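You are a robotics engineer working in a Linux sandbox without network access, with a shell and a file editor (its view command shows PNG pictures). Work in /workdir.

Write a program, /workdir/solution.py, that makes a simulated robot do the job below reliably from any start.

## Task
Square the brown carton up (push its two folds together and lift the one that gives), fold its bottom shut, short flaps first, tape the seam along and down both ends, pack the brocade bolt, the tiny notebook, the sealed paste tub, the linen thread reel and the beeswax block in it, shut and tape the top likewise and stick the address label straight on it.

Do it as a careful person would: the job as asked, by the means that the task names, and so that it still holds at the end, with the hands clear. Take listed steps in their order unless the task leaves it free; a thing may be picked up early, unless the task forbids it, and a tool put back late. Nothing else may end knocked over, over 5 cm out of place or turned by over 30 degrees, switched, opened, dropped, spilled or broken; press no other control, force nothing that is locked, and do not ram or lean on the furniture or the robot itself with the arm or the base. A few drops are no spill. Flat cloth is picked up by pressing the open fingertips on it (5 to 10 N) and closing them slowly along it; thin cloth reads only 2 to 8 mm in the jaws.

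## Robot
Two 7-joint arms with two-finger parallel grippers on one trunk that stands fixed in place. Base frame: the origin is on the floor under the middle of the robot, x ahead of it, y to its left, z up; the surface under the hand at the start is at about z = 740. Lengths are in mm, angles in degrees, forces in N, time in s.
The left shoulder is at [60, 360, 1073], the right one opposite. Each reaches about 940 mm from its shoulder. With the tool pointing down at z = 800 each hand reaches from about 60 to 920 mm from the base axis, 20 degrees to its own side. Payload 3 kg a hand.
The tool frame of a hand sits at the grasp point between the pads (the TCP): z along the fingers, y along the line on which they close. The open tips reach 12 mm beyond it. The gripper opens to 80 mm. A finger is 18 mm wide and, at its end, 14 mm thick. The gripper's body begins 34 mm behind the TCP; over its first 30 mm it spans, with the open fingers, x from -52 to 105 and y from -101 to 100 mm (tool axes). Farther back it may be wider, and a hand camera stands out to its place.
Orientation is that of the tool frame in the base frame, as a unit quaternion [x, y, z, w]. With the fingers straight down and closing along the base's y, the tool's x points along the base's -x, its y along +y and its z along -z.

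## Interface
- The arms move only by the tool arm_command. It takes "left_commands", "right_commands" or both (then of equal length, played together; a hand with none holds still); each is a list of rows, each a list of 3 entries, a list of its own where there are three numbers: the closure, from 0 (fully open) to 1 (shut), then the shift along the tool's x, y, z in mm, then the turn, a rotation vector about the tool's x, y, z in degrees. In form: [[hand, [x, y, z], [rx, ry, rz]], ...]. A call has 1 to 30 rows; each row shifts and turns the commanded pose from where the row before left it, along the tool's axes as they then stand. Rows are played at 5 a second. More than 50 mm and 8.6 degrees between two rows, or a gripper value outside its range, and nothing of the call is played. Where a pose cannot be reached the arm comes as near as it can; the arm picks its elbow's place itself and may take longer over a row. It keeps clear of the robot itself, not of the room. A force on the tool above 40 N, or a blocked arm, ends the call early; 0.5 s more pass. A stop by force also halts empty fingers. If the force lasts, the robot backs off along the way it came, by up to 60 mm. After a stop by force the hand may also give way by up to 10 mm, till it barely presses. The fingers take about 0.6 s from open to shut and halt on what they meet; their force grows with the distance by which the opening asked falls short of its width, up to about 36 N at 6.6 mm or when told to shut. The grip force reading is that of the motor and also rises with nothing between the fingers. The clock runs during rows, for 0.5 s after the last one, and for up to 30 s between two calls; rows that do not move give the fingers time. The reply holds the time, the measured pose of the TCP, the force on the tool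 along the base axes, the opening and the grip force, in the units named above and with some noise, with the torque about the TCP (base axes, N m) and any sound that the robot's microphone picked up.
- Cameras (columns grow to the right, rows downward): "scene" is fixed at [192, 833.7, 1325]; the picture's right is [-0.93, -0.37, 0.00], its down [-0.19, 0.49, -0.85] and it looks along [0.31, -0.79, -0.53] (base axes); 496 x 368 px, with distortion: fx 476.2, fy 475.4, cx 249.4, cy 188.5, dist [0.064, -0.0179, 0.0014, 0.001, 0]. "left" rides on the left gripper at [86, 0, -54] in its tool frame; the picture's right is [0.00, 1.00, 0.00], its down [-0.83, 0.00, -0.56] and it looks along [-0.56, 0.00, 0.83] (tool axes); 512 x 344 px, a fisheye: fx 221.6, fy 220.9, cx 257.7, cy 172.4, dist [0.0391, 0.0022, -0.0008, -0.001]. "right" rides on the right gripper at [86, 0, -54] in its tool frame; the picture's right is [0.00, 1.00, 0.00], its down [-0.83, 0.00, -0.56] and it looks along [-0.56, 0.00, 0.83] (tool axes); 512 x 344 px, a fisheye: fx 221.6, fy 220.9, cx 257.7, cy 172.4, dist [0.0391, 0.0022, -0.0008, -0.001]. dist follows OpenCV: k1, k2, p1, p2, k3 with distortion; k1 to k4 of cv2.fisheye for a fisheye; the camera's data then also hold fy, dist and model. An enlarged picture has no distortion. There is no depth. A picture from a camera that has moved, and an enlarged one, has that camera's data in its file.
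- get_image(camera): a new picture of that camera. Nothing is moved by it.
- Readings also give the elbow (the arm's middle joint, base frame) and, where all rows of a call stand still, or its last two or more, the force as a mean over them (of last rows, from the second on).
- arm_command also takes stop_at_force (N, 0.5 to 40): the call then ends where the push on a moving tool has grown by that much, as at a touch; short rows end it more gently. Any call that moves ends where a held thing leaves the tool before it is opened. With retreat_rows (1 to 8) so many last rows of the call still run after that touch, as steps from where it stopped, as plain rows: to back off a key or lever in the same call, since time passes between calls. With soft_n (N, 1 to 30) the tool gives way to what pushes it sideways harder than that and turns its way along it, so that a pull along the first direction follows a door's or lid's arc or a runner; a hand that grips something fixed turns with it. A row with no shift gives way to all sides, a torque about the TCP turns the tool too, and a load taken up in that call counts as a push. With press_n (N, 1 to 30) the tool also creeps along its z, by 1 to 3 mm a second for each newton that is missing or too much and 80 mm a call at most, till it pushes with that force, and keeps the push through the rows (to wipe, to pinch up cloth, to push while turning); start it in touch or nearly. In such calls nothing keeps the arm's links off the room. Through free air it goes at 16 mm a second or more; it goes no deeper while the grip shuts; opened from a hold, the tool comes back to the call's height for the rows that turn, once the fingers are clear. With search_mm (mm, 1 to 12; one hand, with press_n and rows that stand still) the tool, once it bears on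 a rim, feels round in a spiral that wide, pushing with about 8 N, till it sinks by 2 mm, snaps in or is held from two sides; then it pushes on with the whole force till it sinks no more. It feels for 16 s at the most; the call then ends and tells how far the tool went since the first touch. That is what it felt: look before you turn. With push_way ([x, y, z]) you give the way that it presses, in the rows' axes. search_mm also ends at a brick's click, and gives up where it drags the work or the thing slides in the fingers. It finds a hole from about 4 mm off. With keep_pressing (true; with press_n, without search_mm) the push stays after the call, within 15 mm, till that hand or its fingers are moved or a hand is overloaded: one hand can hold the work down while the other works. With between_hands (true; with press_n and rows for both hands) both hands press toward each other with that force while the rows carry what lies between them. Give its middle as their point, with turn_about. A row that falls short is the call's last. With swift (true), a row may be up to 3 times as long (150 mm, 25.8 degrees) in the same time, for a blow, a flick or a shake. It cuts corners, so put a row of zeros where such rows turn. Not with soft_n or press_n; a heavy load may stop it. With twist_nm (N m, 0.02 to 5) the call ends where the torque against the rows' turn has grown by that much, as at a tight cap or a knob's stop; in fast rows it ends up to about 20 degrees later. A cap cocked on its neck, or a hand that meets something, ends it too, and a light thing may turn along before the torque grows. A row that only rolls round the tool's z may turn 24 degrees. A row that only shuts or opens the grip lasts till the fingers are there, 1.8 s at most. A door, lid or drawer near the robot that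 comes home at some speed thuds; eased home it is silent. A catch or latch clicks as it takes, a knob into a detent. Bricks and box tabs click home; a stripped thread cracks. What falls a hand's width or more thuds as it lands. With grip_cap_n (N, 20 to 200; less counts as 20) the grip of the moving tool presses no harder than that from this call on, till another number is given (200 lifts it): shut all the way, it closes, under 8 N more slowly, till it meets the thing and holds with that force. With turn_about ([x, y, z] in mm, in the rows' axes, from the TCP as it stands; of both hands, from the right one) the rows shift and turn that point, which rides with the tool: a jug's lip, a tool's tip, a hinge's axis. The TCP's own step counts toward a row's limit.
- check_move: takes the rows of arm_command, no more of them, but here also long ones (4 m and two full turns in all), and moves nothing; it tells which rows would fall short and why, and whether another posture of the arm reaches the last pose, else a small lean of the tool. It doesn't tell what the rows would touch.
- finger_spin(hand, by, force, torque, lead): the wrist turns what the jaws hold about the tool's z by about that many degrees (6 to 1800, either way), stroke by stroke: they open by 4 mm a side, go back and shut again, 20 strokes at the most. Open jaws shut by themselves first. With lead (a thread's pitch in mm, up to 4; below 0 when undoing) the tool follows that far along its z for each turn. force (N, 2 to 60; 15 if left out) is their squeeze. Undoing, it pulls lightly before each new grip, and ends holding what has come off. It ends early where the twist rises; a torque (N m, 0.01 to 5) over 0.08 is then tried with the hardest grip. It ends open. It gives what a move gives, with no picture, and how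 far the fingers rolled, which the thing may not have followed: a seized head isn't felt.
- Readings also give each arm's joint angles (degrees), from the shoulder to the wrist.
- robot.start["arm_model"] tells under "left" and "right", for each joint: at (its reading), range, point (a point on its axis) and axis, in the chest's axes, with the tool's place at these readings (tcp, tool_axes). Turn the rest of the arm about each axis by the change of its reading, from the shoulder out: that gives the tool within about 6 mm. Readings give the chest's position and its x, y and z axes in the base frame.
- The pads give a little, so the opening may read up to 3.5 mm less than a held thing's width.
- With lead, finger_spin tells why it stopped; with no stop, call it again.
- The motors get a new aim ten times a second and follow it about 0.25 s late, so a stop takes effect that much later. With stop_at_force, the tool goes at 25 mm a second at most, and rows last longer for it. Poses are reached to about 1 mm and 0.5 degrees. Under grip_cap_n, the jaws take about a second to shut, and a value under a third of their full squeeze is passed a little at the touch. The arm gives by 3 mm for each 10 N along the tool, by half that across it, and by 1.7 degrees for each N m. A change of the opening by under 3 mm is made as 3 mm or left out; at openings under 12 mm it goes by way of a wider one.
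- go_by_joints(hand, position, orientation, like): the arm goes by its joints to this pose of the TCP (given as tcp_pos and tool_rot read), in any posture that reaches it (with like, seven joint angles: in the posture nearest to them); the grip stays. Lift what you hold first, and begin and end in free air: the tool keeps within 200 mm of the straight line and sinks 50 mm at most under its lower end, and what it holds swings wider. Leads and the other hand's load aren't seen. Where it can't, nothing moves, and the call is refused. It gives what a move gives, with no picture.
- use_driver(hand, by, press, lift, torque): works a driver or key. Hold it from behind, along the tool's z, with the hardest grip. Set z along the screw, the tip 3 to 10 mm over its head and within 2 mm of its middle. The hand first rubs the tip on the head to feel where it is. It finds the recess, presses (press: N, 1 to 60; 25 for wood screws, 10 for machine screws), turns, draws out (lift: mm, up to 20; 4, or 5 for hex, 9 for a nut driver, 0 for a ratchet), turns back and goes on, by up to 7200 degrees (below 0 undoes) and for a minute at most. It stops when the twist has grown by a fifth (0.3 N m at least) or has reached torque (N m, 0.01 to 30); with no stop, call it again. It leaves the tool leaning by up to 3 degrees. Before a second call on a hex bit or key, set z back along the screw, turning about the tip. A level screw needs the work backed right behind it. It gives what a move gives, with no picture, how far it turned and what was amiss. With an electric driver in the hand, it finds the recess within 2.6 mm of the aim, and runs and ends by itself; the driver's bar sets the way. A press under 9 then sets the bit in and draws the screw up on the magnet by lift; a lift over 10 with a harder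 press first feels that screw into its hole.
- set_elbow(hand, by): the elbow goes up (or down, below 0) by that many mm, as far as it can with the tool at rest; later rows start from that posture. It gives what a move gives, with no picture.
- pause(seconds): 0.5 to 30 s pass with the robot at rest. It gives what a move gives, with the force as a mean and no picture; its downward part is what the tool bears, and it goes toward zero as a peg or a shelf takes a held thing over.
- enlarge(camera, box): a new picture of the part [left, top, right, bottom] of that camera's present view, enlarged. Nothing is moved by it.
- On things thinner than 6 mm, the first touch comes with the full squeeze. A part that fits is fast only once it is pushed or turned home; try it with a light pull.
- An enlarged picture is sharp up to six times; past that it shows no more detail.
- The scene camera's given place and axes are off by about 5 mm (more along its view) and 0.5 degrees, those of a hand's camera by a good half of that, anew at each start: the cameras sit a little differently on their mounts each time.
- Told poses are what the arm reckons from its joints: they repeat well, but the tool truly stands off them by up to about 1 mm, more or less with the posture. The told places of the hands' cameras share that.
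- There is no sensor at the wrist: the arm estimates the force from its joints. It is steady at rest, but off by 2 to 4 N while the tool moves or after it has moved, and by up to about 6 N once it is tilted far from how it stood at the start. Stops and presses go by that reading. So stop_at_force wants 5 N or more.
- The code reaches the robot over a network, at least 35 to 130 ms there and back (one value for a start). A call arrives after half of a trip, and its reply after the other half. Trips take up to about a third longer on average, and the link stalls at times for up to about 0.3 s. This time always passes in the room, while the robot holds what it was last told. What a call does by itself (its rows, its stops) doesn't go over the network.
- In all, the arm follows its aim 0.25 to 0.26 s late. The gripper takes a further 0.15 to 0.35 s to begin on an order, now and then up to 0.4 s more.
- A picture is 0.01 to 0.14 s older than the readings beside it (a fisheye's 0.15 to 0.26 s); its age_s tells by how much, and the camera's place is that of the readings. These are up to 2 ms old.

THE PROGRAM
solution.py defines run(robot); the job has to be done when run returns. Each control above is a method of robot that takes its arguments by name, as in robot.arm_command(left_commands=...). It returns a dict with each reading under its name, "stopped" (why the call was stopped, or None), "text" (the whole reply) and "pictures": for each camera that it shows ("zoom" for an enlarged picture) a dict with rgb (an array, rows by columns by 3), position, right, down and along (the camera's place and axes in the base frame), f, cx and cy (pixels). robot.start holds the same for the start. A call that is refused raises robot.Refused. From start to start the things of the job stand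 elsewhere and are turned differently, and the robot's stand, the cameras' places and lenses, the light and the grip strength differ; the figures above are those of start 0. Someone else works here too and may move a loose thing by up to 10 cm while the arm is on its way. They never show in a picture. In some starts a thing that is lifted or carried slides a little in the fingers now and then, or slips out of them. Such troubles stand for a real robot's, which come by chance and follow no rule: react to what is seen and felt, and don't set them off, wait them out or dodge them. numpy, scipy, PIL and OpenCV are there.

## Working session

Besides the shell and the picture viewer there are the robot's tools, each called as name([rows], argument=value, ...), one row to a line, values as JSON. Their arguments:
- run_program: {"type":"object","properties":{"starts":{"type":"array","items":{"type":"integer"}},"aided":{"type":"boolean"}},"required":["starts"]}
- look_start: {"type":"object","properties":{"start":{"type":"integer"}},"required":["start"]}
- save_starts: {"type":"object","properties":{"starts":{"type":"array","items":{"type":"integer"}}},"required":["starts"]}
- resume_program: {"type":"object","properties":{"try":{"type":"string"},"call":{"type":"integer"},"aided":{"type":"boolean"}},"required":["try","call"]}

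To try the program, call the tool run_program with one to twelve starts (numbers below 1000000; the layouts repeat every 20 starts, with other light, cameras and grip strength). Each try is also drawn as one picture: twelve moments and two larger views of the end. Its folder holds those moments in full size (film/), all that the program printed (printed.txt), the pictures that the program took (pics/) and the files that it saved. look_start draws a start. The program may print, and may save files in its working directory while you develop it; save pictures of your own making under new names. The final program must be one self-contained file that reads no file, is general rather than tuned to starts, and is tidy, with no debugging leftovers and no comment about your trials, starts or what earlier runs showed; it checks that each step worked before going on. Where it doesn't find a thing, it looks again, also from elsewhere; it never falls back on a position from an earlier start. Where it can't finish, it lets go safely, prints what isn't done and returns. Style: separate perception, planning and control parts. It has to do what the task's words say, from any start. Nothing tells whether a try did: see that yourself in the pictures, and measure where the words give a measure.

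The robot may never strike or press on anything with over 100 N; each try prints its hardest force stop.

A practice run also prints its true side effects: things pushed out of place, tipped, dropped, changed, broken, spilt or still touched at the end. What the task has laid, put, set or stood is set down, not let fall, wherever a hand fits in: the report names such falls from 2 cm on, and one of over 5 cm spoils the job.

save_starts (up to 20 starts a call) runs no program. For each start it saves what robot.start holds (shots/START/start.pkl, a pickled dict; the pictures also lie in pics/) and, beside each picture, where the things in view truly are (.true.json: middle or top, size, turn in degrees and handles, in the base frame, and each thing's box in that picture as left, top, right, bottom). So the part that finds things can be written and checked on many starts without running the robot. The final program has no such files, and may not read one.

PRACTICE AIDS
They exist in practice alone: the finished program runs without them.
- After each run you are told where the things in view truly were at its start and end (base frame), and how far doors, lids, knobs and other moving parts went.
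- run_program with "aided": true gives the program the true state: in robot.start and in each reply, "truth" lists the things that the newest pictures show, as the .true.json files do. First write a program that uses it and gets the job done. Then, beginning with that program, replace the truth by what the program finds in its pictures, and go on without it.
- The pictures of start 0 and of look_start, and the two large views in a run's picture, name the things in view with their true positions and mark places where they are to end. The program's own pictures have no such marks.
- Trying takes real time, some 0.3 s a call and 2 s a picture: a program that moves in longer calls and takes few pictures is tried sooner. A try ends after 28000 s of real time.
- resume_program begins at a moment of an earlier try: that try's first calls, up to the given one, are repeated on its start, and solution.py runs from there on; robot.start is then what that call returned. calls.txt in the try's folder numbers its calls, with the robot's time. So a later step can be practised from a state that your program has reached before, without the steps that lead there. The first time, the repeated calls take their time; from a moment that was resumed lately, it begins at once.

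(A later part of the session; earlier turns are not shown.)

```bash
cd /workdir; cat dev/lib.py dev/sq.py dev/tp.py; cat mk.sh
```

```text
import math, time, pickle
import numpy as np
import cv2
from scipy.spatial.transform import Rotation as Rot

def rv(axis, deg):
    a=np.asarray(axis,float); return Rot.from_rotvec(a/np.linalg.norm(a)*math.radians(deg)).as_matrix()
def rz(d): return rv([0,0,1],d)
def ry(d): return rv([0,1,0],d)
def rx(d): return rv([1,0,0],d)
def V(*a): return np.array(a,float)
def unit(v): v=np.asarray(v,float); return v/np.linalg.norm(v)
DOWN=np.diag([-1.,1.,-1.])
def T(p,R=np.eye(3)):
    M=np.eye(4); M[:3,:3]=R; M[:3,3]=p; return M
def inv(M):
    R=M[:3,:3]; return T(-R.T@M[:3,3],R.T)
def ap(M,p): return np.asarray(p,float)@M[:3,:3].T+M[:3,3]
def frame(z,x=None,y=None):
    z=unit(z)
    if x is not None:
        x=unit(np.asarray(x,float)-z*np.dot(x,z)); y=np.cross(z,x)
    else:
        y=unit(np.asarray(y,float)-z*np.dot(y,z)); x=np.cross(y,z)
    return np.column_stack([x,y,z])
def rvec(R): return np.degrees(Rot.from_matrix(R).as_rotvec())
def lerp(A,B,s):
    return T(A[:3,3]+(B[:3,3]-A[:3,3])*s, A[:3,:3]@Rot.from_rotvec(np.radians(rvec(A[:3,:3].T@B[:3,:3]))*s).as_matrix())
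def nsteps(A,B,mm,deg):
    return max(1,math.ceil(np.linalg.norm(B[:3,3]-A[:3,3])/mm-1e-6),math.ceil(np.linalg.norm(rvec(A[:3,:3].T@B[:3,:3]))/deg-1e-6))
np.set_printoptions(precision=1,suppress=True,linewidth=200)
H=('left','right')
RESUME=None#R
def sample(way,mm,deg,land=8,acc=14):
    ws=list(way.values()); m=len(ws[0])-1
    D=[np.array([w[i+1][:3,3]-w[i][:3,3] for w in ws]) for i in range(m)]
    L=[max(np.linalg.norm(D[i],axis=1).max(),max(np.linalg.norm(rvec(w[i][:3,:3].T@w[i+1][:3,:3])) for w in ws)*mm/deg,1e-3) for i in range(m)]
    v=[acc]+[min(mm,acc/max(1e-3,np.linalg.norm(D[i+1]/L[i+1]-D[i]/L[i],axis=1).max())) for i in range(m-1)]+[land]
    for i in range(m-1,0,-1): v[i]=min(v[i],math.sqrt(v[i+1]**2+2*acc*L[i]))
    out={h:[] for h in way}
    for i in range(m):
        x=np.linspace(0,L[i],41); c=(x[1:]+x[:-1])/2
        sp=np.minimum(mm,np.minimum(np.sqrt(v[i]**2+2*acc*c),np.sqrt((v[i+1]*.5)**2+2*acc*.6*(L[i]-c)) if i==m-1 else np.sqrt(v[i+1]**2+2*acc*(L[i]-c))))
        t=np.concatenate([[0],np.cumsum(np.diff(x)/sp)]); n=max(1,math.ceil(t[-1]-1e-3))
        for f in np.interp(np.arange(1,n+1)/n*t[-1],t,x)/L[i]:
            for h,w in way.items(): out[h].append(lerp(w[i],w[i+1],f))
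    return out
class Bot:
    def __init__(s,robot):
        s.r=robot; s.last=robot.start; s.truth={}; s.cmd={}; s.grip={}; s.n=0
        s.note(robot.start)
        for h in H:
            s.cmd[h]=s.pose(h); o=s.last[h+'_opening']
            s.grip[h]=0.0 if o>78 else 1.0
        s.strict=True; s.log={}; s.mem={}; s.t0=time.time()
        if RESUME:
            s.n,s.log=RESUME[0],pickle.loads(RESUME[1]); cmd,grip,mem=s.log[s.n]
            s.cmd={h:np.array(v) for h,v in cmd.items()}; s.grip=dict(grip); s.mem=pickle.loads(mem)
            for t in s.truth.values(): t['n']=s.n
    def keep(s):
        s.log[s.n]=({h:v.tolist() for h,v in s.cmd.items()},dict(s.grip),pickle.dumps(s.mem))
    def note(s,r):
        if 'left_tcp_pos' in r: s.last=r
        if 'truth' in r:
            tr=r['truth']
            if isinstance(tr,dict): tr=tr.get('things',tr)
            for t in tr:
                t=dict(t); t['n']=getattr(s,'n',0); s.truth[t['name']]=t
        return r
    def call(s,name,**k):
        s.n+=1
        return s.note(getattr(s.r,name)(**k))
    def pose(s,h): return T(s.last[h+'_tcp_pos'],Rot.from_quat(s.last[h+'_tool_rot']).as_matrix())
    def force(s,h): return np.array(s.last[h+'_force'])
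    def show(s,tag=''):
        o='#%d %s t=%.0f'%(s.n,tag,s.last['clock'])
        for h in H:
            o+=' |%s e(%.0f %.0f %.0f) F(%.0f %.0f %.0f) o%.1f'%(h[0].upper(),*(s.pose(h)[:3,3]-s.cmd[h][:3,3]),*s.force(h),s.last[h+'_opening'])
            if h in getattr(s,'torq',''): o+=' M(%.2f %.2f %.2f) r(%.1f %.1f %.1f)'%(*s.last[h+'_torque'],*rvec(s.pose(h)[:3,:3]@s.cmd[h][:3,:3].T))
        if s.last.get('stopped'): o+=' STOP:'+str(s.last['stopped'])
        print(o+s.odd())
    def odd(s):
        o=[l for l in s.last['text'].split('\n') if l.strip() and l.split(':')[0] not in s.last or l.lower().startswith(('sound','heard'))]
        o=[l for l in o if not l.startswith(('truth','pictures','Picture'))]
        return (' >> '+' / '.join(o)[:330]) if o else ''
    def play(s,left=None,right=None,gl=None,gr=None,tag='',quiet=False,**opt):
        paths={h:list(p) for h,p in (('left',left),('right',right)) if p is not None}
        n=max(len(p) for p in paths.values())
        g={'left':gl,'right':gr}
        for h in paths:
            paths[h]+= [paths[h][-1]]*(n-len(paths[h]))
            if g[h] is None: g[h]=s.grip[h]
            if np.isscalar(g[h]): g[h]=[g[h]]*n
        for i in range(0,n,30):
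            k={}; s.keep()
            for h,p in paths.items():
                rows=[]; A=s.cmd[h]
                for j in range(i,min(n,i+30)):
                    D=inv(A)@p[j]; rows.append([float(g[h][j]),D[:3,3].tolist(),rvec(D[:3,:3]).tolist()]); A=p[j]
                k[h+'_commands']=rows; s.cmd[h]=A; s.grip[h]=float(rows[-1][0])
            r=s.call('arm_command',**k,**opt)
            off=[h for h in paths if np.linalg.norm(s.pose(h)[:3,3]-s.cmd[h][:3,3])>5+.5*np.linalg.norm(s.force(h)) and not opt and not r['stopped']]
            if not quiet or r['stopped'] or off or s.odd(): s.show(tag)
            for h in off: print('   short',h,np.round(r[h+'_joint angles'])); s.cmd[h]=s.pose(h)
            if s.strict and (off or r['stopped'] and 'stop_at_force' not in opt): raise SystemExit
            if r['stopped'] or 'press_n' in opt or 'soft_n' in opt:
                for h in paths: s.cmd[h]=s.pose(h)
                if r['stopped']: return r
        return r
    def go(s,left=None,right=None,mm=45,deg=8,hold=0,land=8,**k):
        way={h:(w if isinstance(w,list) else [w]) for h,w in (('left',left),('right',right)) if w is not None}
        m=max(len(w) for w in way.values())
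        for h in way: way[h]=[s.cmd[h]]+way[h]+[way[h][-1]]*(m-len(way[h]))
        out=sample(way,mm,deg,land)
        for h in out: out[h]+=[out[h][-1]]*hold
        return s.play(**out,**k)
    def joints(s,h,P,like=None):
        s.keep()
        if like is None:
            A=Arm(s.r.start,h); like=A.follow(V(0,10,0,120,0,70,0),[P])[0]
        r=s.call('go_by_joints',hand=h,position=P[:3,3].tolist(),orientation=Rot.from_matrix(P[:3,:3]).as_quat().tolist(),like=[float(a) for a in like])
        s.cmd[h]=P; s.show('joints'); print('   ',np.round(like),np.round(r[h+'_joint angles'])); return r
    def jaw(s,h,mm,rows=1,**k):
        return s.play(**{h:[s.cmd[h]]*rows,'g'+h[0]:min(1,max(0,1-mm/80))},**k)
    def pic(s,c): s.keep(); return s.call('get_image',camera=c)['pictures'][c]
    def zoom(s,c,box): s.keep(); return s.call('enlarge',camera=c,box=[int(b) for b in box])['pictures']['zoom']
    def pause(s,t,tag=''):
        s.keep(); r=s.call('pause',seconds=t); s.show(tag); return r
    def angles(s):
        c=s.truth.get('brown carton',{})
        print('     ',' '.join('%s=%.0f%s'%(''.join(w[0] for w in n.split()[2:4]),t['now'],'' if t['n']>=s.n else '?') for n,t in sorted(s.truth.items()) if 'moves' in t and n[13:] not in ('back wall',)), c.get('centre'),c.get('yaw'),c.get('tilt'))
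def project(c,P):
    d=np.asarray(P,float)-c['position']; x,y,z=d@c['right'],d@c['down'],d@c['along']
    k=c.get('dist'); m=c.get('model')
    if m=='fisheye':
        r=np.hypot(x,y)+1e-9; th=np.arctan2(r,z); td=th*(1+k[0]*th**2+k[1]*th**4+k[2]*th**6+k[3]*th**8); a,b=x/r*td,y/r*td
    else:
        a,b=x/z,y/z
        if k is not None:
            r2=a*a+b*b; g=1+k[0]*r2+k[1]*r2**2+k[4]*r2**3
            a,b=a*g+2*k[2]*a*b+k[3]*(r2+2*a*a), b*g+k[2]*(r2+2*b*b)+2*k[3]*a*b
    return np.stack([c['f']*a+c['cx'],c.get('fy',c['f'])*b+c['cy']],-1)
def zoom_at(b,cam,P,half):
    c=b.pic(cam) if cam!='scene' or not hasattr(b,'scene') else b.scene
    if cam=='scene': b.scene=c
    u,v=project(c,P); r=half*c['f']/np.linalg.norm(np.asarray(P)-c['position'])
    hh,ww=c['rgb'].shape[:2]
    return b.zoom(cam,[max(0,u-r),max(0,v-r*.7),min(ww,u+r),min(hh,v+r*.7)])
CAM=T([86,0,-54],np.column_stack([[0,1,0],[-0.8278,0,-0.561],[-0.561,0,0.8278]]))
def look_pose(target,dist,direction,xhint,off=15):
    """tool pose whose camera sees target along direction, `off` degrees above the picture's middle"""
    d=unit(direction); R=frame(d,x=xhint)@ry(34.1-off)
    return T(np.asarray(target)-d*dist-R@CAM[:3,3],R)
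def carton_frame(b):
    t=b.truth['brown carton']; return T([t['centre'][0],t['centre'][1],740],rz(t['yaw']))

def at(F,p,R,pt=(0,0,0)):
    """pose with tool point pt at p and orientation R, both in frame F"""
    return F@T(np.asarray(p,float)-R@np.asarray(pt,float),R)
def sind(a): return math.sin(math.radians(a))
def cosd(a): return math.cos(math.radians(a))
def run(robot):
    b=Bot(robot)
    try: main(b)
    except SystemExit: pass
    except Exception:
        import traceback; print(traceback.format_exc()[-900:])
    b.keep(); pickle.dump(b.log,open('state.pkl','wb')); print('real %.0f s, began at %.0f'%(time.time()-b.t0,b.t0%10000))
import os
START=int(os.getcwd().split('start')[-1])
RL=frame([0,0,-1],x=[-1,0,0]); RR=frame([0,0,-1],x=[1,0,0]); RD=frame([0,0,-1],x=[0,-1,0])
def wall(b): return max((t for n,t in b.truth.items() if n in('brown carton left wall','brown carton right wall')),key=lambda t:t['n'])['now']
def square(b,over=130,mid=70):
    C=carton_frame(b)
    def L(d,z=1.5): return at(C,[-110+d,0,z+3],RL,[-9,0,9])
    def Rr(a,d,dz=2.5):
        P=V(110+150*cosd(a)+3*sind(a),0,3+150*sind(a)-3*cosd(a)); dg=unit(P-V(-110,0,0))
        return at(C,P-d*dg+V(0,0,dz),RR,[-9,0,9])
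    b.go(left=[L(-15,100),L(-8,4),L(-3)],right=[Rr(2,-15,100),Rr(2,-8,5),Rr(2,-3)],gl=1,gr=1,hold=1,quiet=True)
    b.go(left=[L(d) for d in (2.5,2.5,11,11,7,5,4,4,4)],right=[Rr(a,d) for a,d in ((2,2.5),(5.5,2.5),(5.5,11),(11,11),(16,7),(20,5),(26,4),(32,4),(38,4))],mm=8,quiet=True)
    if wall(b)<10: print('not open'); return None
    b.go(left=L(0),right=[Rr(a,d) for a,d in ((28,2),(18,0),(12,-8))],quiet=True)
    a0=wall(b)
    def Lb(a):
        p=ry(-max(0,a-49))@V(43,0,54.5)-V(43,0,54.5); return L(p[0],1.5+p[2])
    def Vh(a,d,dz): return at(C,[110+150*cosd(a)+3*sind(a)-d,0,6+150*sind(a)+dz],ry(12)@RD,[0,-40,-5])
    b.go(right=[Vh(a0,-8,70),Vh(a0,-8,3)],gr=0,quiet=True)
    A=list(range(20,101,5))
    b.go(left=[L(0)]+[Lb(a) for a in A],right=[Vh(a0,2,3)]+[Vh(a,2,np.interp(a,[40,60],[3,-1])) for a in A],hold=1); b.angles()
    if wall(b)<90: return None
    def O(a): return Vh(a,2,-1)
    b.go(left=[T(C[:3,0]*-25+V(0,0,25))@b.cmd['left'],at(C,[-330,0,250],RL)],quiet=True)
    b.go(right=[O(a) for a in range(105,over+1,5)],hold=25,quiet=True)
    b.go(right=[O(a) for a in range(over-5,89,-5)]+[T(C[:3,0]*30+V(0,0,8))@O(90),T(C[:3,0]*60+V(0,0,60))@O(90)],hold=2,mm=25,quiet=True); b.pic('scene'); b.angles()
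    return C
def gun_frame(b):
    t=b.truth['red tape gun']; return T([t['centre'][0],t['centre'][1],775],rz(t['yaw']))
def roll(b,F0,h0,F1,h1,lift,off,psi,gap=30,tilt=75,sq=4):
    """F: table frames under the box centre (x along length); h centre heights; top goes toward +y"""
    def B(s,dz=0): return lerp(F0,F1,s)@T([0,0,h0+(h1-h0)*s+dz],rx(-90*s))
    def hand(side,k,d,up=0):
        return T([0,0,up])@at(k,[side*(113-d),off[0],off[1]],rx(psi)@ry(tilt*side)@(RL if side>0 else RR),[9,0,12])
    def both(ks): return dict(left=[hand(-1,*k) for k in ks],right=[hand(1,*k) for k in ks])
    g=1-gap/80
    b.go(**{h:[at(F0,[side*230,0,310],ry(45*side)@RD),hand(side,B(0),-60,130),hand(side,B(0),-28)] for h,side in zip(H,(-1,1))},gl=g,gr=g,hold=1,quiet=True)
    b.go(**both([(B(0),sq)]),mm=10,hold=2); b.pic('scene'); b.angles()
    b.go(**both([(B(0,lift*.5),sq),(B(.3,lift),sq),(B(.7,lift*.7),sq),(B(1,20),sq)]),hold=1,mm=30,deg=7); b.pic('scene'); b.angles()
    b.go(**both([(B(1,0),sq)]),mm=20,hold=1)
    b.go(**both([(B(1),-15,0),(B(1),-60,20),(B(1),-100,150)]),quiet=True); b.pic('scene'); b.angles()
    b.go(**{h:[at(F1,[side*230,0,330],ry(45*side)@RD)] for h,side in zip(H,(-1,1))},quiet=True)
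def short_flaps(b,S,rim):
    def hand(side,x,h): return at(S,[side*x,-15,rim+h],RD,[0,0,12])
    def both(w): return dict(left=[hand(-1,*p) for p in w],right=[hand(1,*p) for p in w])
    b.go(**both([(195,110),(185,52)]),gl=0,gr=0,hold=1,quiet=True)
    b.go(**both([(165,52),(135,48),(119,35)]),mm=12,hold=1); b.pic('scene'); b.angles()
    for h in (5,-10,-20,-28):
        b.go(**both([(119,h)]),mm=12,hold=2); b.angles()
        if b.force('left')[2]>24: break
    b.go(**both([(119,110)]),mm=25,hold=1,quiet=True); b.pic('scene'); b.angles()
GRIP=T([-36,-18,12],DOWN); ROLLER=V(141,-50.5,0)
def gun_hand(B,x,z,p,y=0):
    R=np.column_stack([[-sind(p),0,-cosd(p)],[cosd(p),0,-sind(p)],[0,-1,0]])
    return at(B,[x,y,z],R,ROLLER)@GRIP
def yaw_box(b,S,B,rim):
    def G(F,dz): return at(F,[0,-76.5,rim+58+dz],RR)
    b.go(left=at(S,[-330,0,rim+160],RD),right=[G(S,80),G(S,0)],gr=.55,quiet=True); b.jaw('right',0,rows=1,quiet=True)
    b.go(right=[G(S,12)]+[G(lerp(S,B,s),12) for s in np.linspace(.1,1,10)]+[G(B,0)],deg=7,hold=1,quiet=True)
    b.jaw('right',30,quiet=True); b.go(right=G(B,60),quiet=True)
def long_flaps(b,B,rim):
    def lh(side,y,h): return at(B,[0,side*y,rim+h],rx(-20*side)@frame([0,0,-1],x=[0,side,0]),[-9,0,12])
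    def both(w): return dict(left=[lh(1,*p) for p in w],right=[lh(-1,*p) for p in w])
    b.go(**both([(130,130),(95,58)]),gl=0,gr=0,quiet=True)
    b.go(**both([(62,56),(52,50),(44,36),(42,15)]),mm=12,hold=1); b.angles()
    for h in (8,3):
        b.go(**both([(42,h)]),mm=10,hold=2); b.angles()
    b.pause(5)
    b.go(**both([(42,60),(110,130)]),mm=20,quiet=True); b.pic('scene'); b.angles()
#!/usr/bin/env python3
import sys,pickle,glob
src=open('/workdir/dev/lib.py').read(); a=sys.argv[1:]
if a[0]=='-r':
    d=glob.glob('/workdir/runs/'+(a[1] if '_' in a[1] else '%03d_*'%int(a[1])))[0]; n=int(a[2]); a=a[3:]
    log=pickle.load(open(d+'/state.pkl','rb')); log={k:v for k,v in log.items() if k<=n}
    src=src.replace('RESUME=None#R','RESUME=(%d,%r)'%(n,pickle.dumps(log))); print('resume',d,n)
open('/workdir/solution.py','w').write(src+''.join(open(f).read() for f in a))
```

```bash
cd /workdir; for e in 14 15 19 20 22 23 24 25; do echo "#### e$e"; cat dev/e$e.py; done
```

```text
#### e14
def main(b):
    S=b.mem['S']; rim=176
    def hand(side,x,h): return at(S,[side*x,-15,rim+h],RD,[0,0,12])
    for x,h in ((119,-36),(123,-36),(127,-36),(131,-36),(134,-36),(137,-36)):
        b.go(left=hand(-1,x,h),right=hand(1,x,h),mm=8,hold=1); b.angles()
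        if np.linalg.norm(b.force('left'))>20: break
    b.pause(5)
    b.go(left=[hand(-1,119,-20),hand(-1,119,110)],right=[hand(1,119,-20),hand(1,119,110)],quiet=True); b.pic('scene'); b.angles()
#### e15
def things(b):
    for n,t in b.truth.items():
        if 'tape' in n or 'strip' in n: print('     ',n,{k:v for k,v in t.items() if k not in('name','box','size','foot_top_z')})
def main(b):
    S=b.mem['S']; rim=176; top=180
    B=T([514,60,740]); b.mem['B']=B
    G=T([637,-262,775],rz(-5)); b.mem['G']=G
    def A(h): return at(B,[-70,0,top+h],RL,[0,0,12])
    b.go(left=[A(130),A(70)],right=[T([0,0,250])@G@GRIP,T([0,0,70])@G@GRIP],gr=.35,quiet=True)
    b.go(left=A(15),right=G@GRIP,mm=20,quiet=True)
    b.go(left=A(-3),mm=8,hold=2); b.jaw('right',0)
    b.pic('scene'); b.angles(); things(b)
    b.go(right=[T([0,0,200])@G@GRIP,gun_hand(B,130,top+80,20,y=-200),gun_hand(B,150,top+20,30),gun_hand(B,140,top-50,30)],hold=1)
    b.pic('scene'); b.angles(); things(b); zoom_at(b,'scene',ap(B,[60,0,230]),220)
#### e19
def main(b):
    B=b.mem['B']; top=178.5; b.torq='right'
    def A(h): return at(B,[-70,0,top+h],RL,[0,0,12])
    def R(x,z,p): return gun_hand(B,x,z,p)
    b.go(left=A(-8),right=[R(135,top-55,25),R(117,top-55,25)],mm=8,hold=2); b.angles()
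    b.go(right=R(117,top-10,25),mm=10,hold=1); b.angles()
    b.go(right=[R(117,top+4,25),R(116,top+15,25),R(106,top+15,0)],mm=8,deg=5,hold=0)
    b.go(right=[R(105,top+8,0),R(80,top+8,0)],mm=8,deg=4,hold=2)
    if b.last['right_opening']>23.5: return
    b.pic('scene'); b.angles(); zoom_at(b,'scene',ap(B,[60,0,200]),120)
    def Sd(h): return at(B,[0,58,top+h],rx(-40)@frame([0,0,-1],x=[0,1,0]),[9,0,12])
    b.go(left=[A(60),T([0,60,0])@Sd(70),Sd(10)],quiet=True)
    b.go(left=Sd(-9),mm=8,hold=2)
    b.go(right=[R(0,top+7,-20)],mm=15,hold=1)
    b.go(right=[R(-108,top+4,-45)],mm=15,hold=1); b.angles()
    arc=[R(-111-5*sind(a),top+4*cosd(a),-45-a/8) for a in (45,90)]
    b.go(right=arc+[R(-116,top-30,-56)],mm=6,deg=4,hold=1); b.angles()
    b.go(right=R(-116,top-62,-56),mm=8,hold=1); b.angles(); zoom_at(b,'scene',ap(B,[-113,0,150]),100)
    for p in (52,48,45,42,39):
        r=b.go(right=R(-116,top-62,-p),mm=6,hold=1,tag='p%d'%p)
        if 'snap' in r['text']: break
    b.go(right=R(-140,top-62,-p),mm=8,hold=1)
    b.go(right=[R(-140,top+40,-20),gun_hand(B,0,top+60,0,y=-250)],left=T([0,30,100])@b.cmd['left']); b.pic('scene'); b.angles()
    zoom_at(b,'scene',ap(B,[-30,0,150]),150)
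#### e20
def inhand(b):
    b.pic('scene'); t=b.truth['red tape gun']; print('     gun in hand',ap(GRIP@inv(b.pose('right')),t['centre']),t['n']==b.n)
def main(b):
    B=b.mem['B']; top=178.5; b.torq='right'
    def R(x,z,p): return gun_hand(B,x,z,p)
    inhand(b)
    b.go(right=[R(50,top+9,-15),R(-110,top+9,-15)],mm=15,hold=1); inhand(b)
    b.go(right=[R(-116,top+17,-20),R(-122,top+17,-60),R(-130,top+8,-60),R(-130,top-4,-60)],mm=10,deg=7,hold=1); inhand(b)
    x=-117
    b.go(right=R(x,top-6,-60),mm=6,hold=1)
    b.go(right=R(x,top-35,-60),mm=8,hold=1)
    b.go(right=R(x,top-58,-60),mm=8,hold=1); inhand(b); b.angles(); zoom_at(b,'scene',ap(B,[-113,0,150]),100)
    for p in (52,48,45,42,39):
        r=b.go(right=R(x,top-58,-p),mm=6,hold=1,tag='p%d'%p)
        if 'snap' in r['text']: break
    b.go(right=R(-140,top-58,-p),mm=8,hold=1)
    b.go(right=[R(-140,top+40,-20),gun_hand(B,0,top+60,0,y=-250)],left=T([0,30,100])@b.cmd['left']); inhand(b)
    zoom_at(b,'scene',ap(B,[-30,0,150]),150)
#### e22
def lab(b):
    b.pic('scene'); t=b.truth['address label']; print('     label',t['centre'],t['yaw'],t['tilt'],t['foot_top_z'],'' if t['n']==b.n else '?')
def main(b):
    L=T([614.5,-414,821],rz(-5)); b.mem['L']=L; b.torq='right'
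    def P(al,back=0,dz=0,dx=0): return at(L,[-41+dx,-32.5,dz],frame([0,cosd(al),-sind(al)],y=[0,0,1]),[0,0,6+back])
    b.go(right=[T([0,0,60])@b.cmd['right'],at(L,[-41,-60,120],rz(-90)@RR),at(L,[-41,-60,120],RL),P(27,50,50),P(27,30)],gr=1-30/80,quiet=True)
    b.go(right=P(27),mm=10,hold=1); print(b.last['right_joint angles']); lab(b)
    b.jaw('right',0); lab(b); zoom_at(b,'scene',ap(L,[-10,0,0]),110)
    b.go(right=P(27,0,4),mm=3,hold=2); lab(b)
    b.go(right=P(24,0,10),mm=3,hold=2); lab(b); zoom_at(b,'scene',ap(L,[-10,0,0]),110)
#### e23
def lab(b):
    b.pic('scene'); t=b.truth['address label']; print('     label',t['centre'],t['yaw'],t['tilt'],t['foot_top_z'],'' if t['n']==b.n else '?', 'in hand',ap(inv(b.pose('right')),t['centre']))
def main(b):
    L=b.mem['L']; b.torq='right'
    def P(al,dy=0,dz=0): return at(L,[-41,-32.5+dy,dz],frame([0,cosd(al),-sind(al)],y=[0,0,1]),[0,0,6])
    for a in ((24,2,20),(22,5,32),(18,5,50),(10,0,90)):
        b.go(right=P(*a),mm=6,hold=1); lab(b); zoom_at(b,'scene',ap(L,[-10,0,a[2]*.7]),110)
    b.pic('right')
#### e24
def lab(b):
    b.pic('scene'); t=b.truth['address label']; print('     label',ap(inv(b.mem['B']),t['centre']),t['yaw'],t['tilt'],t['foot_top_z'],'' if t['n']==b.n else '?')
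def main(b):
    B=T([515,62.5,740]); b.mem['B']=B; top=178.5
    def P(al,ro,dz,dy=0): return at(B,[-41,-70+dy,top+dz],ry(-ro)@frame([0,cosd(al),-sind(al)],y=[0,0,1]),[0,0,6])
    def F(x,y,h): return at(B,[x,y,top+h],rx(-12)@frame([0,0,-1],x=[0,1,0]),[9,0,12])
    Z=lambda: zoom_at(b,'scene',ap(B,[0,-40,top+10]),100)
    b.go(right=[T([0,0,100])@b.cmd['right'],P(5,15,80),P(5,15,45)],left=F(30,150,150),gl=1,hold=3); lab(b); Z()
    b.go(right=P(5,15,22),mm=6,hold=2); lab(b); Z()
    b.go(right=P(5,0,18),mm=6,deg=4,hold=2); lab(b); Z()
    b.go(left=[F(25,-20,60),F(25,-20,20)],quiet=True); b.go(left=F(25,-20,-3),mm=6,hold=2); lab(b); Z()
    b.go(right=P(5,0,22),gr=1-14/80,hold=3); lab(b); Z()
    b.go(right=P(5,0,22,-40),mm=6,hold=1); lab(b); Z()
    b.go(right=P(5,0,80,-150),left=[F(25,-20,60),F(30,150,150)],hold=1); lab(b); Z()
#### e25
def roll2(b,F0,h0,F1,h1,lift,off,psi,half,gap=30,tilt=75,sq=4):
    def B(s,dz=0): return lerp(F0,F1,s)@T([0,0,h0+(h1-h0)*s+dz],rx(-90*s))
    def hand(side,k,d,up=0):
        return T([0,0,up])@at(k,[side*(half-d),off[0],off[1]],rx(psi)@ry(tilt*side)@(RL if side>0 else RR),[9,0,12])
    def both(ks): return dict(left=[hand(-1,*k) for k in ks],right=[hand(1,*k) for k in ks])
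    g=1-gap/80
    b.go(**both([(B(0),-50,60),(B(0),-28)]),gl=g,gr=g,hold=1,quiet=True)
    b.go(**both([(B(0),sq)]),mm=10,hold=2); b.pic('scene'); b.angles()
    b.go(**both([(B(0,lift*.5),sq),(B(.3,lift),sq),(B(.7,lift),sq),(B(1,20),sq)]),hold=1,mm=30,deg=7); b.pic('scene'); b.angles()
    b.go(**both([(B(1,0),sq)]),mm=20,hold=1)
    b.go(**both([(B(1),-15,0),(B(1),-50,20),(B(1),-50,60)]),quiet=True); b.pic('scene'); b.angles()
    print(np.round(b.last['left_joint angles']),np.round(b.last['right_joint angles']))
def main(b):
    B=T([515,62.5,740]); b.mem['B']=B; F=B@T([0,0,0],rz(-90))
    print(b.cmd['left'],b.cmd['right'])
    b.go(right=T([0,0,150])@b.cmd['right'],quiet=True)
    b.go(left=at(F,[-250,0,330],RD),right=at(F,[250,0,330],RD),quiet=True)
    b.go(**{h:[at(F,[side*200,0,280],ry(45*side)@RD)] for h,side in zip(H,(-1,1))},quiet=True)
    roll2(b,F,127,F,113,65,(-45,20),40,78)
    roll2(b,F,113,F,55,60,(-28,45),70,78)
    b.go(**{h:[at(F,[side*230,0,280],ry(45*side)@RD)] for h,side in zip(H,(-1,1))},quiet=True)
    b.pic('scene'); zoom_at(b,'scene',ap(B,[0,0,100]),200)
    for n,t in b.truth.items():
        if 'carton' in n: print(n,t['centre'],t['size'],t.get('foot_top_z'))
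```

```bash
cd /workdir; for e in 27 28 29 30 31; do echo "#### e$e"; cat dev/e$e.py; done; cat tools/vis.py; cat tools/mont.py; cat dev/kin.py; ls runs | tail -30; ls runs/049_start8 runs/051_start100; du -sh runs; df -h /workdir | tail -1
```

```text
#### e27
def spread(b,B,rim,to,hold):
    def lh(side,a,r=52):
        y=75+r*sind(a); h=r*cosd(a); lean=np.interp(a,[0,60,150],[12,12,75])
        return at(B,[0,side*y,rim+h],rx(-lean*side)@frame([0,0,-1],x=[0,side,0]),[9,0,12]) if a<=75 else None
    def fl(side,a,r=52):
        """finger tip on the inner face of the flap, camera up and inward"""
        y=75+r*sind(a); h=r*cosd(a); lean=np.interp(a,[0,60,150],[12,12,70])
        return at(B,[0,side*y,rim+h],rx(-lean*side)@frame([0,0,-1],x=[0,side,0]),[np.interp(a,[90,110],[9,-9]),0,12])
    return fl
def main(b):
    B=T([514.5,63.5,740],rz(-2)); b.mem['B']=B; rim=103.5
    def fl(side,a,r=52,up=0):
        y=75+r*sind(a); h=r*cosd(a)+up; lean=np.interp(a,[0,60,160],[12,12,30])
        return at(B,[0,side*y,rim+h],rx(-lean*side)@frame([0,0,-1],x=[0,side,0]),[np.interp(a,[90,110],[9,-9]),0,12])
    def both(w): return dict(left=[fl(1,*p) for p in w],right=[fl(-1,*p) for p in w])
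    b.go(left=at(B,[0,250,330],DOWN),right=at(B,[0,-250,330],DOWN),gl=1,gr=1,quiet=True)
    b.go(**both([(60,100,120),(-12,56,60),(-12,56)]),quiet=True)
    b.go(**both([(a,56) for a in range(0,91,10)]),mm=14,hold=1); b.pic('scene'); b.angles()
    for a in (105,120,130,140,150):
        b.go(**both([(a,56)]),mm=10,hold=1); b.pic('scene'); b.angles()
        if np.linalg.norm(b.force('left'))>18: break
    b.pause(4); zoom_at(b,'scene',ap(B,[0,0,100]),250)
    b.go(**both([(a-30,56),(a-60,56),(a-60,56,120)]),mm=25,hold=1); b.pic('scene'); b.angles()
    b.pause(10); b.pic('scene'); b.angles()
#### e28
GOODS={'bolt':((663,420),-89,24),'note':((706.5,324),-95,18),'tub':((602,326),-91,38),'reel':((496,323),-91,38),'wax':((523,418),-83,20)}
def main(b):
    B=T([514,63,740],rz(-2)); b.mem['B']=B; floor=6.5; rim=103.5
    b.go(left=T([550,350,1050],DOWN),right=T([500,-300,1080],DOWN),gl=0,gr=0,quiet=True)
    def move(n,yaw,tp,e,depth,w,put):
        (x,y),_,h=GOODS[n]; P=T([x,y,746+h+12-depth],rz(yaw))@T([e,0,0],ry(tp)@DOWN)
        b.go(left=[T([0,0,1010-P[2,3]])@P,T([0,0,40])@P,P],gl=1-min(80,w+26)/80,quiet=True); b.jaw('left',0,grip_cap_n=20,tag=n)
        b.go(left=[T([0,0,1030-P[2,3]])@P,T([0,0,1030-put[2,3]])@put,T([0,0,30])@put],quiet=True)
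        b.go(left=put,mm=10,hold=1); zoom_at(b,'scene',ap(B,[0,0,100]),180)
        b.jaw('left',w+7,rows=3); b.go(left=T([0,0,1010-put[2,3]])@put,quiet=True); b.pic('left')
        print({k:(ap(inv(B),t['centre']),t.get('tilt'),t.get('yaw')) for k,t in b.truth.items() if n in k}); b.angles()
    across=lambda x,y,h: at(B,[x,y,rim+h-34],DOWN)
    move('bolt',1,17,55,11,46,across(48,-17,3))
    move('note',-5,0,0,9,54,across(8,-16,2))
    move('tub',-90,15,0,14,48,at(B,[0,44,floor+37],rz(-90)@ry(15)@DOWN))
    move('wax',7,0,0,12,50,at(B,[8,-16,floor+42+21],DOWN)@T([0,0,-4]))
    move('reel',-90,0,0,14,36,at(B,[0,44,floor+38+37],rz(-90)@DOWN))
#### e29
def main(b):
    B=T([514,63,740],rz(-2)); b.mem['B']=B; rim=102
    def hand(side,x,h): return at(B,[side*x,0,rim+h],frame([0,0,-1],x=[0,side,0]),[0,0,12])
    def both(w): return dict(left=[hand(1,*p) for p in w],right=[hand(-1,*p) for p in w])
    b.go(left=T([0,80,0])@hand(1,195,170),right=T([0,-80,0])@hand(-1,195,170),gl=0,gr=0,quiet=True)
    b.go(**both([(195,110),(185,52)]),hold=1)
    b.go(**both([(165,52),(135,48),(119,35)]),mm=12,hold=1); b.pic('scene'); b.angles()
    b.go(**both([(119,-10)]),mm=12,hold=1); b.angles()
    b.go(**both([(119,-35)]),mm=10,hold=1); b.angles()
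    for x in (128,134):
        b.go(**both([(x,-35)]),mm=8,hold=1); b.pic('scene'); b.angles()
    b.pause(5); print(b.last['left_joint angles'],b.last['right_joint angles'])
    b.go(**both([(119,-20),(119,130)]),quiet=True); b.pic('scene'); b.angles()
    def lh(side,y,h,back=0): return at(B,[0,side*y,rim+h],rx(-20*side)@frame([0,0,-1],x=[0,side,0]),[-9,0,12-back])
    def edge(side,a,d): return lh(side,75+76*sind(a)-d,1.5+76*cosd(a),12)
    def two(f,w): return dict(left=[f(1,*p) for p in w],right=[f(-1,*p) for p in w])
    b.go(left=[T([0,150,0])@b.cmd['left'],lh(1,190,110)],right=[T([0,-150,0])@b.cmd['right'],lh(-1,190,110)],quiet=True)
    b.go(**two(edge,[(90,-20)]),hold=1)
    b.go(**two(edge,[(90,1)]),mm=8,hold=1); b.pic('scene'); b.angles()
    for A in ((85,80,75),(65,55),(45,35,25),(15,0)):
        b.go(**two(edge,[(a,2) for a in A]),mm=10,hold=1); b.pic('scene'); b.angles()
    b.go(**two(lh,[(62,56),(52,50),(44,36),(42,15)]),mm=12,hold=1); b.angles()
    for h in (8,3):
        b.go(**two(lh,[(42,h)]),mm=10,hold=2); b.angles()
    b.pause(5)
    b.go(**two(lh,[(42,60),(110,130)]),mm=20,quiet=True); b.pic('scene'); b.angles()
    print({k[:8]:(ap(inv(B),t['centre']),t.get('tilt')) for k,t in b.truth.items() if 'flap' in k and 'centre' in t})
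#### e30
def inhand(b):
    b.pic('scene'); t=b.truth['red tape gun']; print('     gun in hand',ap(GRIP@inv(b.pose('right')),t['centre']),t['n']==b.n)
def main(b):
    B=T([515,64,740],rz(-2)); b.mem['B']=B; rim=102; top=104.5
    def lh(side,y,h,back=0): return at(B,[0,side*y,rim+h],rx(-20*side)@frame([0,0,-1],x=[0,side,0]),[-9,0,12-back])
    def edge(side,a,d): return lh(side,75+76*sind(a)-d,1.5+76*cosd(a),12)
    def two(f,w): return dict(left=[f(1,*p) for p in w],right=[f(-1,*p) for p in w])
    g=0
    b.go(left=[T([0,150,0])@b.cmd['left'],lh(1,190,110)],right=[T([0,-150,0])@b.cmd['right'],lh(-1,190,110)],gl=g,gr=g,quiet=True)
    b.go(**two(edge,[(90,-20)]),quiet=True)
    b.go(**two(edge,[(90,-1)]+[(a,0) for a in range(80,-1,-10)]),mm=12,hold=1); b.pic('scene'); b.angles()
    b.go(**two(lh,[(62,56),(52,50),(44,36),(42,15),(42,3)]),mm=12,hold=15); b.angles()
    def A(y,h): return at(B,[-75,y,top+h],RL,[0,40,12])
    def P(y,h): return at(B,[80,-y,top+h],rx(25)@RR,[0,-12,12])
    b.go(left=[lh(1,42,60),lh(1,110,130),A(200,130)],right=[lh(-1,42,60),lh(-1,110,130),P(110,130)],gl=0,gr=1,quiet=True); b.pic('scene'); b.angles()
    b.go(right=[P(85,62),P(62,54),P(52,48),P(44,34),P(40,13),P(40,-5)],mm=14,hold=1); b.angles()
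    D=inv(b.cmd['left'])@A(40,-8); b.keep(); print(b.call('check_move',left_commands=[[0,D[:3,3].tolist(),rvec(D[:3,:3]).tolist()]])['text'][:300])
    b.go(left=[A(85,62),A(62,54),A(52,48),A(44,34),A(40,13),A(40,-8)],mm=14,hold=1); b.angles(); print(b.last['left_joint angles'])
    b.go(right=[P(42,40),P(130,130)],quiet=True); b.pic('scene'); b.angles()
    G=T([639,-264,775],rz(-5)); b.mem['G']=G; b.torq='right'
    b.go(right=[T([0,0,250])@G@GRIP,T([0,0,70])@G@GRIP],gr=.35,quiet=True)
    b.go(right=G@GRIP,mm=20,quiet=True); b.jaw('right',0)
    def R(x,z,p): return gun_hand(B,x,z,p)
    b.go(right=[T([0,0,200])@G@GRIP,gun_hand(B,130,top+110,20,y=-200),R(160,top+30,35),R(140,top-55,35)],hold=1); inhand(b)
    b.go(right=R(117,top-55,35),mm=8,hold=2)
    b.go(right=R(117,top-10,35),mm=10,hold=1)
    b.go(right=[R(117,top+4,35),R(116,top+15,30),R(106,top+15,0)],mm=8,deg=5,hold=0)
    b.go(right=[R(105,top+8,0),R(80,top+8,0)],mm=8,deg=4,hold=2)
    b.pic('scene'); b.angles(); zoom_at(b,'scene',ap(B,[60,0,110]),120)
    def Sd(h): return at(B,[0,58,top+h],rx(-40)@frame([0,0,-1],x=[0,1,0]),[9,0,12])
    b.go(left=[A(40,60),T([0,60,0])@Sd(70),Sd(10)],quiet=True)
    b.go(left=Sd(-9),mm=8,hold=2)
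    b.go(right=[R(50,top+9,-15),R(-110,top+9,-15)],mm=15,hold=1); inhand(b)
    b.go(right=[R(-116,top+17,-20),R(-122,top+17,-65),R(-130,top+8,-65),R(-130,top-4,-65)],mm=10,deg=7,hold=1)
    x=-117
    b.go(right=R(x,top-6,-65),mm=6,hold=1)
    b.go(right=R(x,top-58,-65),mm=8,hold=1); b.angles(); zoom_at(b,'scene',ap(B,[-113,0,80]),100)
    for p in (52,46,42,39):
        r=b.go(right=R(x,top-58,-p),mm=6,hold=1,tag='p%d'%p)
        if 'snap' in r['text']: break
    b.go(right=R(-140,top-58,-p),mm=8,hold=1)
    b.go(right=[R(-150,top+60,-20),gun_hand(B,0,top+100,0,y=-250)],left=T([0,30,100])@b.cmd['left']); inhand(b)
    zoom_at(b,'scene',ap(B,[0,0,70]),160); b.angles()
#### e31
import json
def main(b):
    b.strict=False; log=[]
    def pic(h,tag):
        c=b.pic(h); log.append(dict(tag=tag,hand=h,pic=c,tool=b.pose(h),poses={k:b.pose(k) for k in H},open={k:b.last[k+'_opening'] for k in H},truth={k:t for k,t in b.truth.items() if t['n']==b.n}))
        return c
    home={h:T([470,s*215,1090],ry(18)@DOWN) for h,s in zip(H,(1,-1))}
    b.go(**home,gl=0,gr=0,hold=1,quiet=True); pic('left','survey'); pic('right','survey')
    C=carton_frame(b); c=ap(C,[75,0,0])
    gb=np.mean([b.truth[n]['centre'] for n in ('brocade bolt','tiny notebook','beeswax block','linen thread reel')],0)
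    t=b.truth['address label']; G=T(t['centre'],rz(t['yaw']+90))@T([10,153.7,-46])
    side={'left':look_pose(gb,330,(.3,0,-1),(-1,0,0),10),'right':T([0,0,170])@G@GRIP@T([0,0,0],ry(8))}
    for h,s,o in (('left',1,'right'),('right',-1,'left')):
        for i,(d,x) in enumerate((((.45,-s*.2,-1),(-1,s*.2,0)),((.15,-s*.2,-1),(0,s,0)),((-.1,-s*.1,-1),(1,s*.3,0)))):
            b.go(**{h:look_pose(c,310,d,x,12),o:side[o]},hold=1,quiet=True); pic(h,'cal%d'%i)
        pic(o,'side')
        b.go(**{h:look_pose(c+V(0,s*150,0),330,(.15,-s*.2,-1),(0,s,0),12)},quiet=True)
    pickle.dump(dict(log=log,truth=b.truth,start={k:v for k,v in b.r.start.items() if k!='pictures'}),open('views.pkl','wb'))
import sys,pickle,glob,time
exec(''.join(open(f).read() for f in sorted(glob.glob('/workdir/src/[a-f]_*.py'))))
np.set_printoptions(precision=1,suppress=True,linewidth=200)
def draw(view,parts,s=2,hiding=(),crop=True,pad=25):
    e=Edges(view,parts,hiding); p=view.project(e.points(parts))
    im=np.clip(view.rgb,0,255).astype(np.uint8); o=np.zeros(2)
    if crop and len(p):
        lo=np.maximum(p.min(0)-pad,0).astype(int); hi=(p.max(0)+pad).astype(int); im=im[lo[1]:hi[1],lo[0]:hi[0]]; o=lo
    im=cv2.resize(im,None,fx=s,fy=s,interpolation=cv2.INTER_CUBIC)
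    for q,out in zip(p,e.outer): cv2.circle(im,tuple(np.round(((q-o+.5)*s-.5)*16).astype(int)),12,(255,0,255) if out else (0,255,255),-1,cv2.LINE_AA,4)
    return im
def sheet(ims,cols,f='/tmp/m.png',tags=None):
    h=max(i.shape[0] for i in ims); w=max(i.shape[1] for i in ims); rows=-(-len(ims)//cols); M=np.zeros((rows*h,min(cols,len(ims))*w,3),np.uint8)
    for k,i in enumerate(ims):
        y,x=k//cols*h,k%cols*w; M[y:y+i.shape[0],x:x+i.shape[1]]=i
        if tags: cv2.putText(M,str(tags[k]),(x+3,y+13),0,.45,(255,255,0))
    cv2.imwrite(f,M[:,:,::-1])
def surveys(): return {int(f.split('start')[1].split('/')[0]):pickle.load(open(f,'rb')) for f in sorted(glob.glob('/workdir/runs/051_*/views.pkl'))}
def calibrated(d):
    """views of a survey dump, balanced and trimmed"""
    g={v['hand']:colour_gains(View(v['pic'])) for v in d['log'][:2]}
    L=[v for v in d['log'] if v['tag']!='side']; vs=[View(v['pic'],None,g[v['hand']]) for v in L]
    f=find_flat_carton(vs[:2]); tr,f2=trim_cameras(vs,[v['hand'] for v in L],f.values)
    return [View(v['pic'],tr[v['hand']],g[v['hand']]) for v in d['log']],f,f2,tr,g
def err(F,t,dyaw=0,per=180):
    return None if F is None else np.append(F[:2,3]-t['centre'][:2],wrap(yaw_of(F)-t['yaw']-dyaw,0,per))
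def calibrated_true(d):
    g={v['hand']:colour_gains(View(v['pic'])) for v in d['log'][:2]}; c=d['truth']['brown carton']
    L=[v for v in d['log'] if v['tag']!='side']; vs=[View(v['pic'],None,g[v['hand']]) for v in L]
    tr,f2=trim_cameras(vs,[v['hand'] for v in L],[*c['centre'][:2],c['yaw'],2])
    return [View(v['pic'],tr[v['hand']],g[v['hand']]) for v in d['log']]
def tf(t,dyaw=0): return level(*t['centre'],t['yaw']+dyaw)
import sys
from PIL import Image, ImageDraw
def mont(files,out,cols=3,scale=1.0):
    ims=[Image.open(f).convert('RGB') for f in files]
    if scale!=1: ims=[im.resize((int(im.width*scale),int(im.height*scale)),Image.LANCZOS) for im in ims]
    w=max(i.width for i in ims);h=max(i.height for i in ims)
    cols=min(cols,len(ims));rows=(len(ims)+cols-1)//cols
    M=Image.new('RGB',(w*cols,h*rows))
    for i,im in enumerate(ims):
        d=ImageDraw.Draw(im); t=files[i].split('/')[-1][:-4]; d.rectangle([0,0,6*len(t)+4,12],fill='black'); d.text((2,0),t,fill='yellow')
        M.paste(im,((i%cols)*w,(i//cols)*h))
    M.save(out)
if __name__=='__main__':
    a=sys.argv[1:]
    mont(a[2:],'/tmp/m.png',int(a[0]),float(a[1]))

class Arm:
    def __init__(s,start,h):
        m=start['arm_model'][h]; C=T(start['chest position'],np.array(start['chest axes']).T)
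        s.q0=np.array(m['at']); s.lo,s.hi=np.array(m['range']).T
        s.p=ap(C,m['point']); s.a=np.array(m['axis'])@C[:3,:3].T; s.a/=np.linalg.norm(s.a,axis=1)[:,None]
        R=Rot.from_matrix(np.array(m['tool_axes']).T).as_matrix()
        s.T0=C@T(m['tcp'],R)
        s.K=np.array([[[0,-a[2],a[1]],[a[2],0,-a[0]],[-a[1],a[0],0]] for a in s.a]); s.K2=s.K@s.K
    def fk(s,q):
        d=np.radians(q-s.q0); Rs=np.eye(3)+np.sin(d)[:,None,None]*s.K+(1-np.cos(d))[:,None,None]*s.K2
        R=np.eye(3); t=np.zeros(3); P=np.zeros((7,3)); A=np.zeros((7,3))
        for i in range(7):
            P[i]=R@s.p[i]+t; A[i]=R@s.a[i]; t=t+R@(s.p[i]-Rs[i]@s.p[i]); R=R@Rs[i]
        return T(t,R)@s.T0,P,A
    def ik(s,G,q,it=25,pull=.05):
        q=np.array(q,float); mid=(s.lo+s.hi)/2; half=(s.hi-s.lo)/2
        for k in range(it):
            M,P,A=s.fk(q)
            e=np.concatenate([(G[:3,3]-M[:3,3])/300,Rot.from_matrix(G[:3,:3]@M[:3,:3].T).as_rotvec()])
            if k>3 and np.abs(e).max()<1e-3: break
            J=np.vstack([np.cross(A,M[:3,3]-P).T/300,A.T])
            x=(q-mid)/half; w=1/(1+ (np.abs(x)/.9)**12*3)
            Jw=J*w; Ji=(Jw.T@np.linalg.inv(Jw@Jw.T+1e-4*np.eye(6)))*w[:,None]
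            n=-pull*x**5*(k<3)*3; dq=Ji@(e-J@n)+n
            q=np.clip(q+np.degrees(dq/max(1,np.abs(dq).max()/.25)),s.lo,s.hi)
        M,P,A=s.fk(q)
        return q,np.linalg.norm(G[:3,3]-M[:3,3])+5*np.linalg.norm(rvec(G[:3,:3]@M[:3,:3].T))
    def follow(s,q,way):
        """worst error and least margin to the joint limits along poses"""
        A=s.fk(np.array(q,float))[0]; err=0; mar=(999,0)
        for B in way:
            n=nsteps(A,B,50,10)
            for i in range(1,n+1):
                q,e=s.ik(lerp(A,B,i/n),q); err=max(err,e); m=np.minimum(q-s.lo,s.hi-q); mar=min(mar,(m.min(),int(m.argmin())+1))
            A=B
        return q,err,mar
035_start8
036_start8
037_start8
038_start8
039_start8
040_start8
041_start8
042_start8
043_start8
044_start8
045_start8
046_start8
047_start8
048_start8
049_start8
050_start10
050_start9
051_start100
051_start101
051_start102
051_start104
051_start105
051_start106
051_start109
051_start112
051_start114
051_start116
051_start117
051_start119
052_start109
runs/049_start8:
calls.txt
film.png
printed.txt
solution.py
state.pkl

runs/051_start100:
calls.txt
film.png
printed.txt
solution.py
state.pkl
views.pkl
165M	runs
/dev/vda        252G  1.6G   80G   2% /
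```

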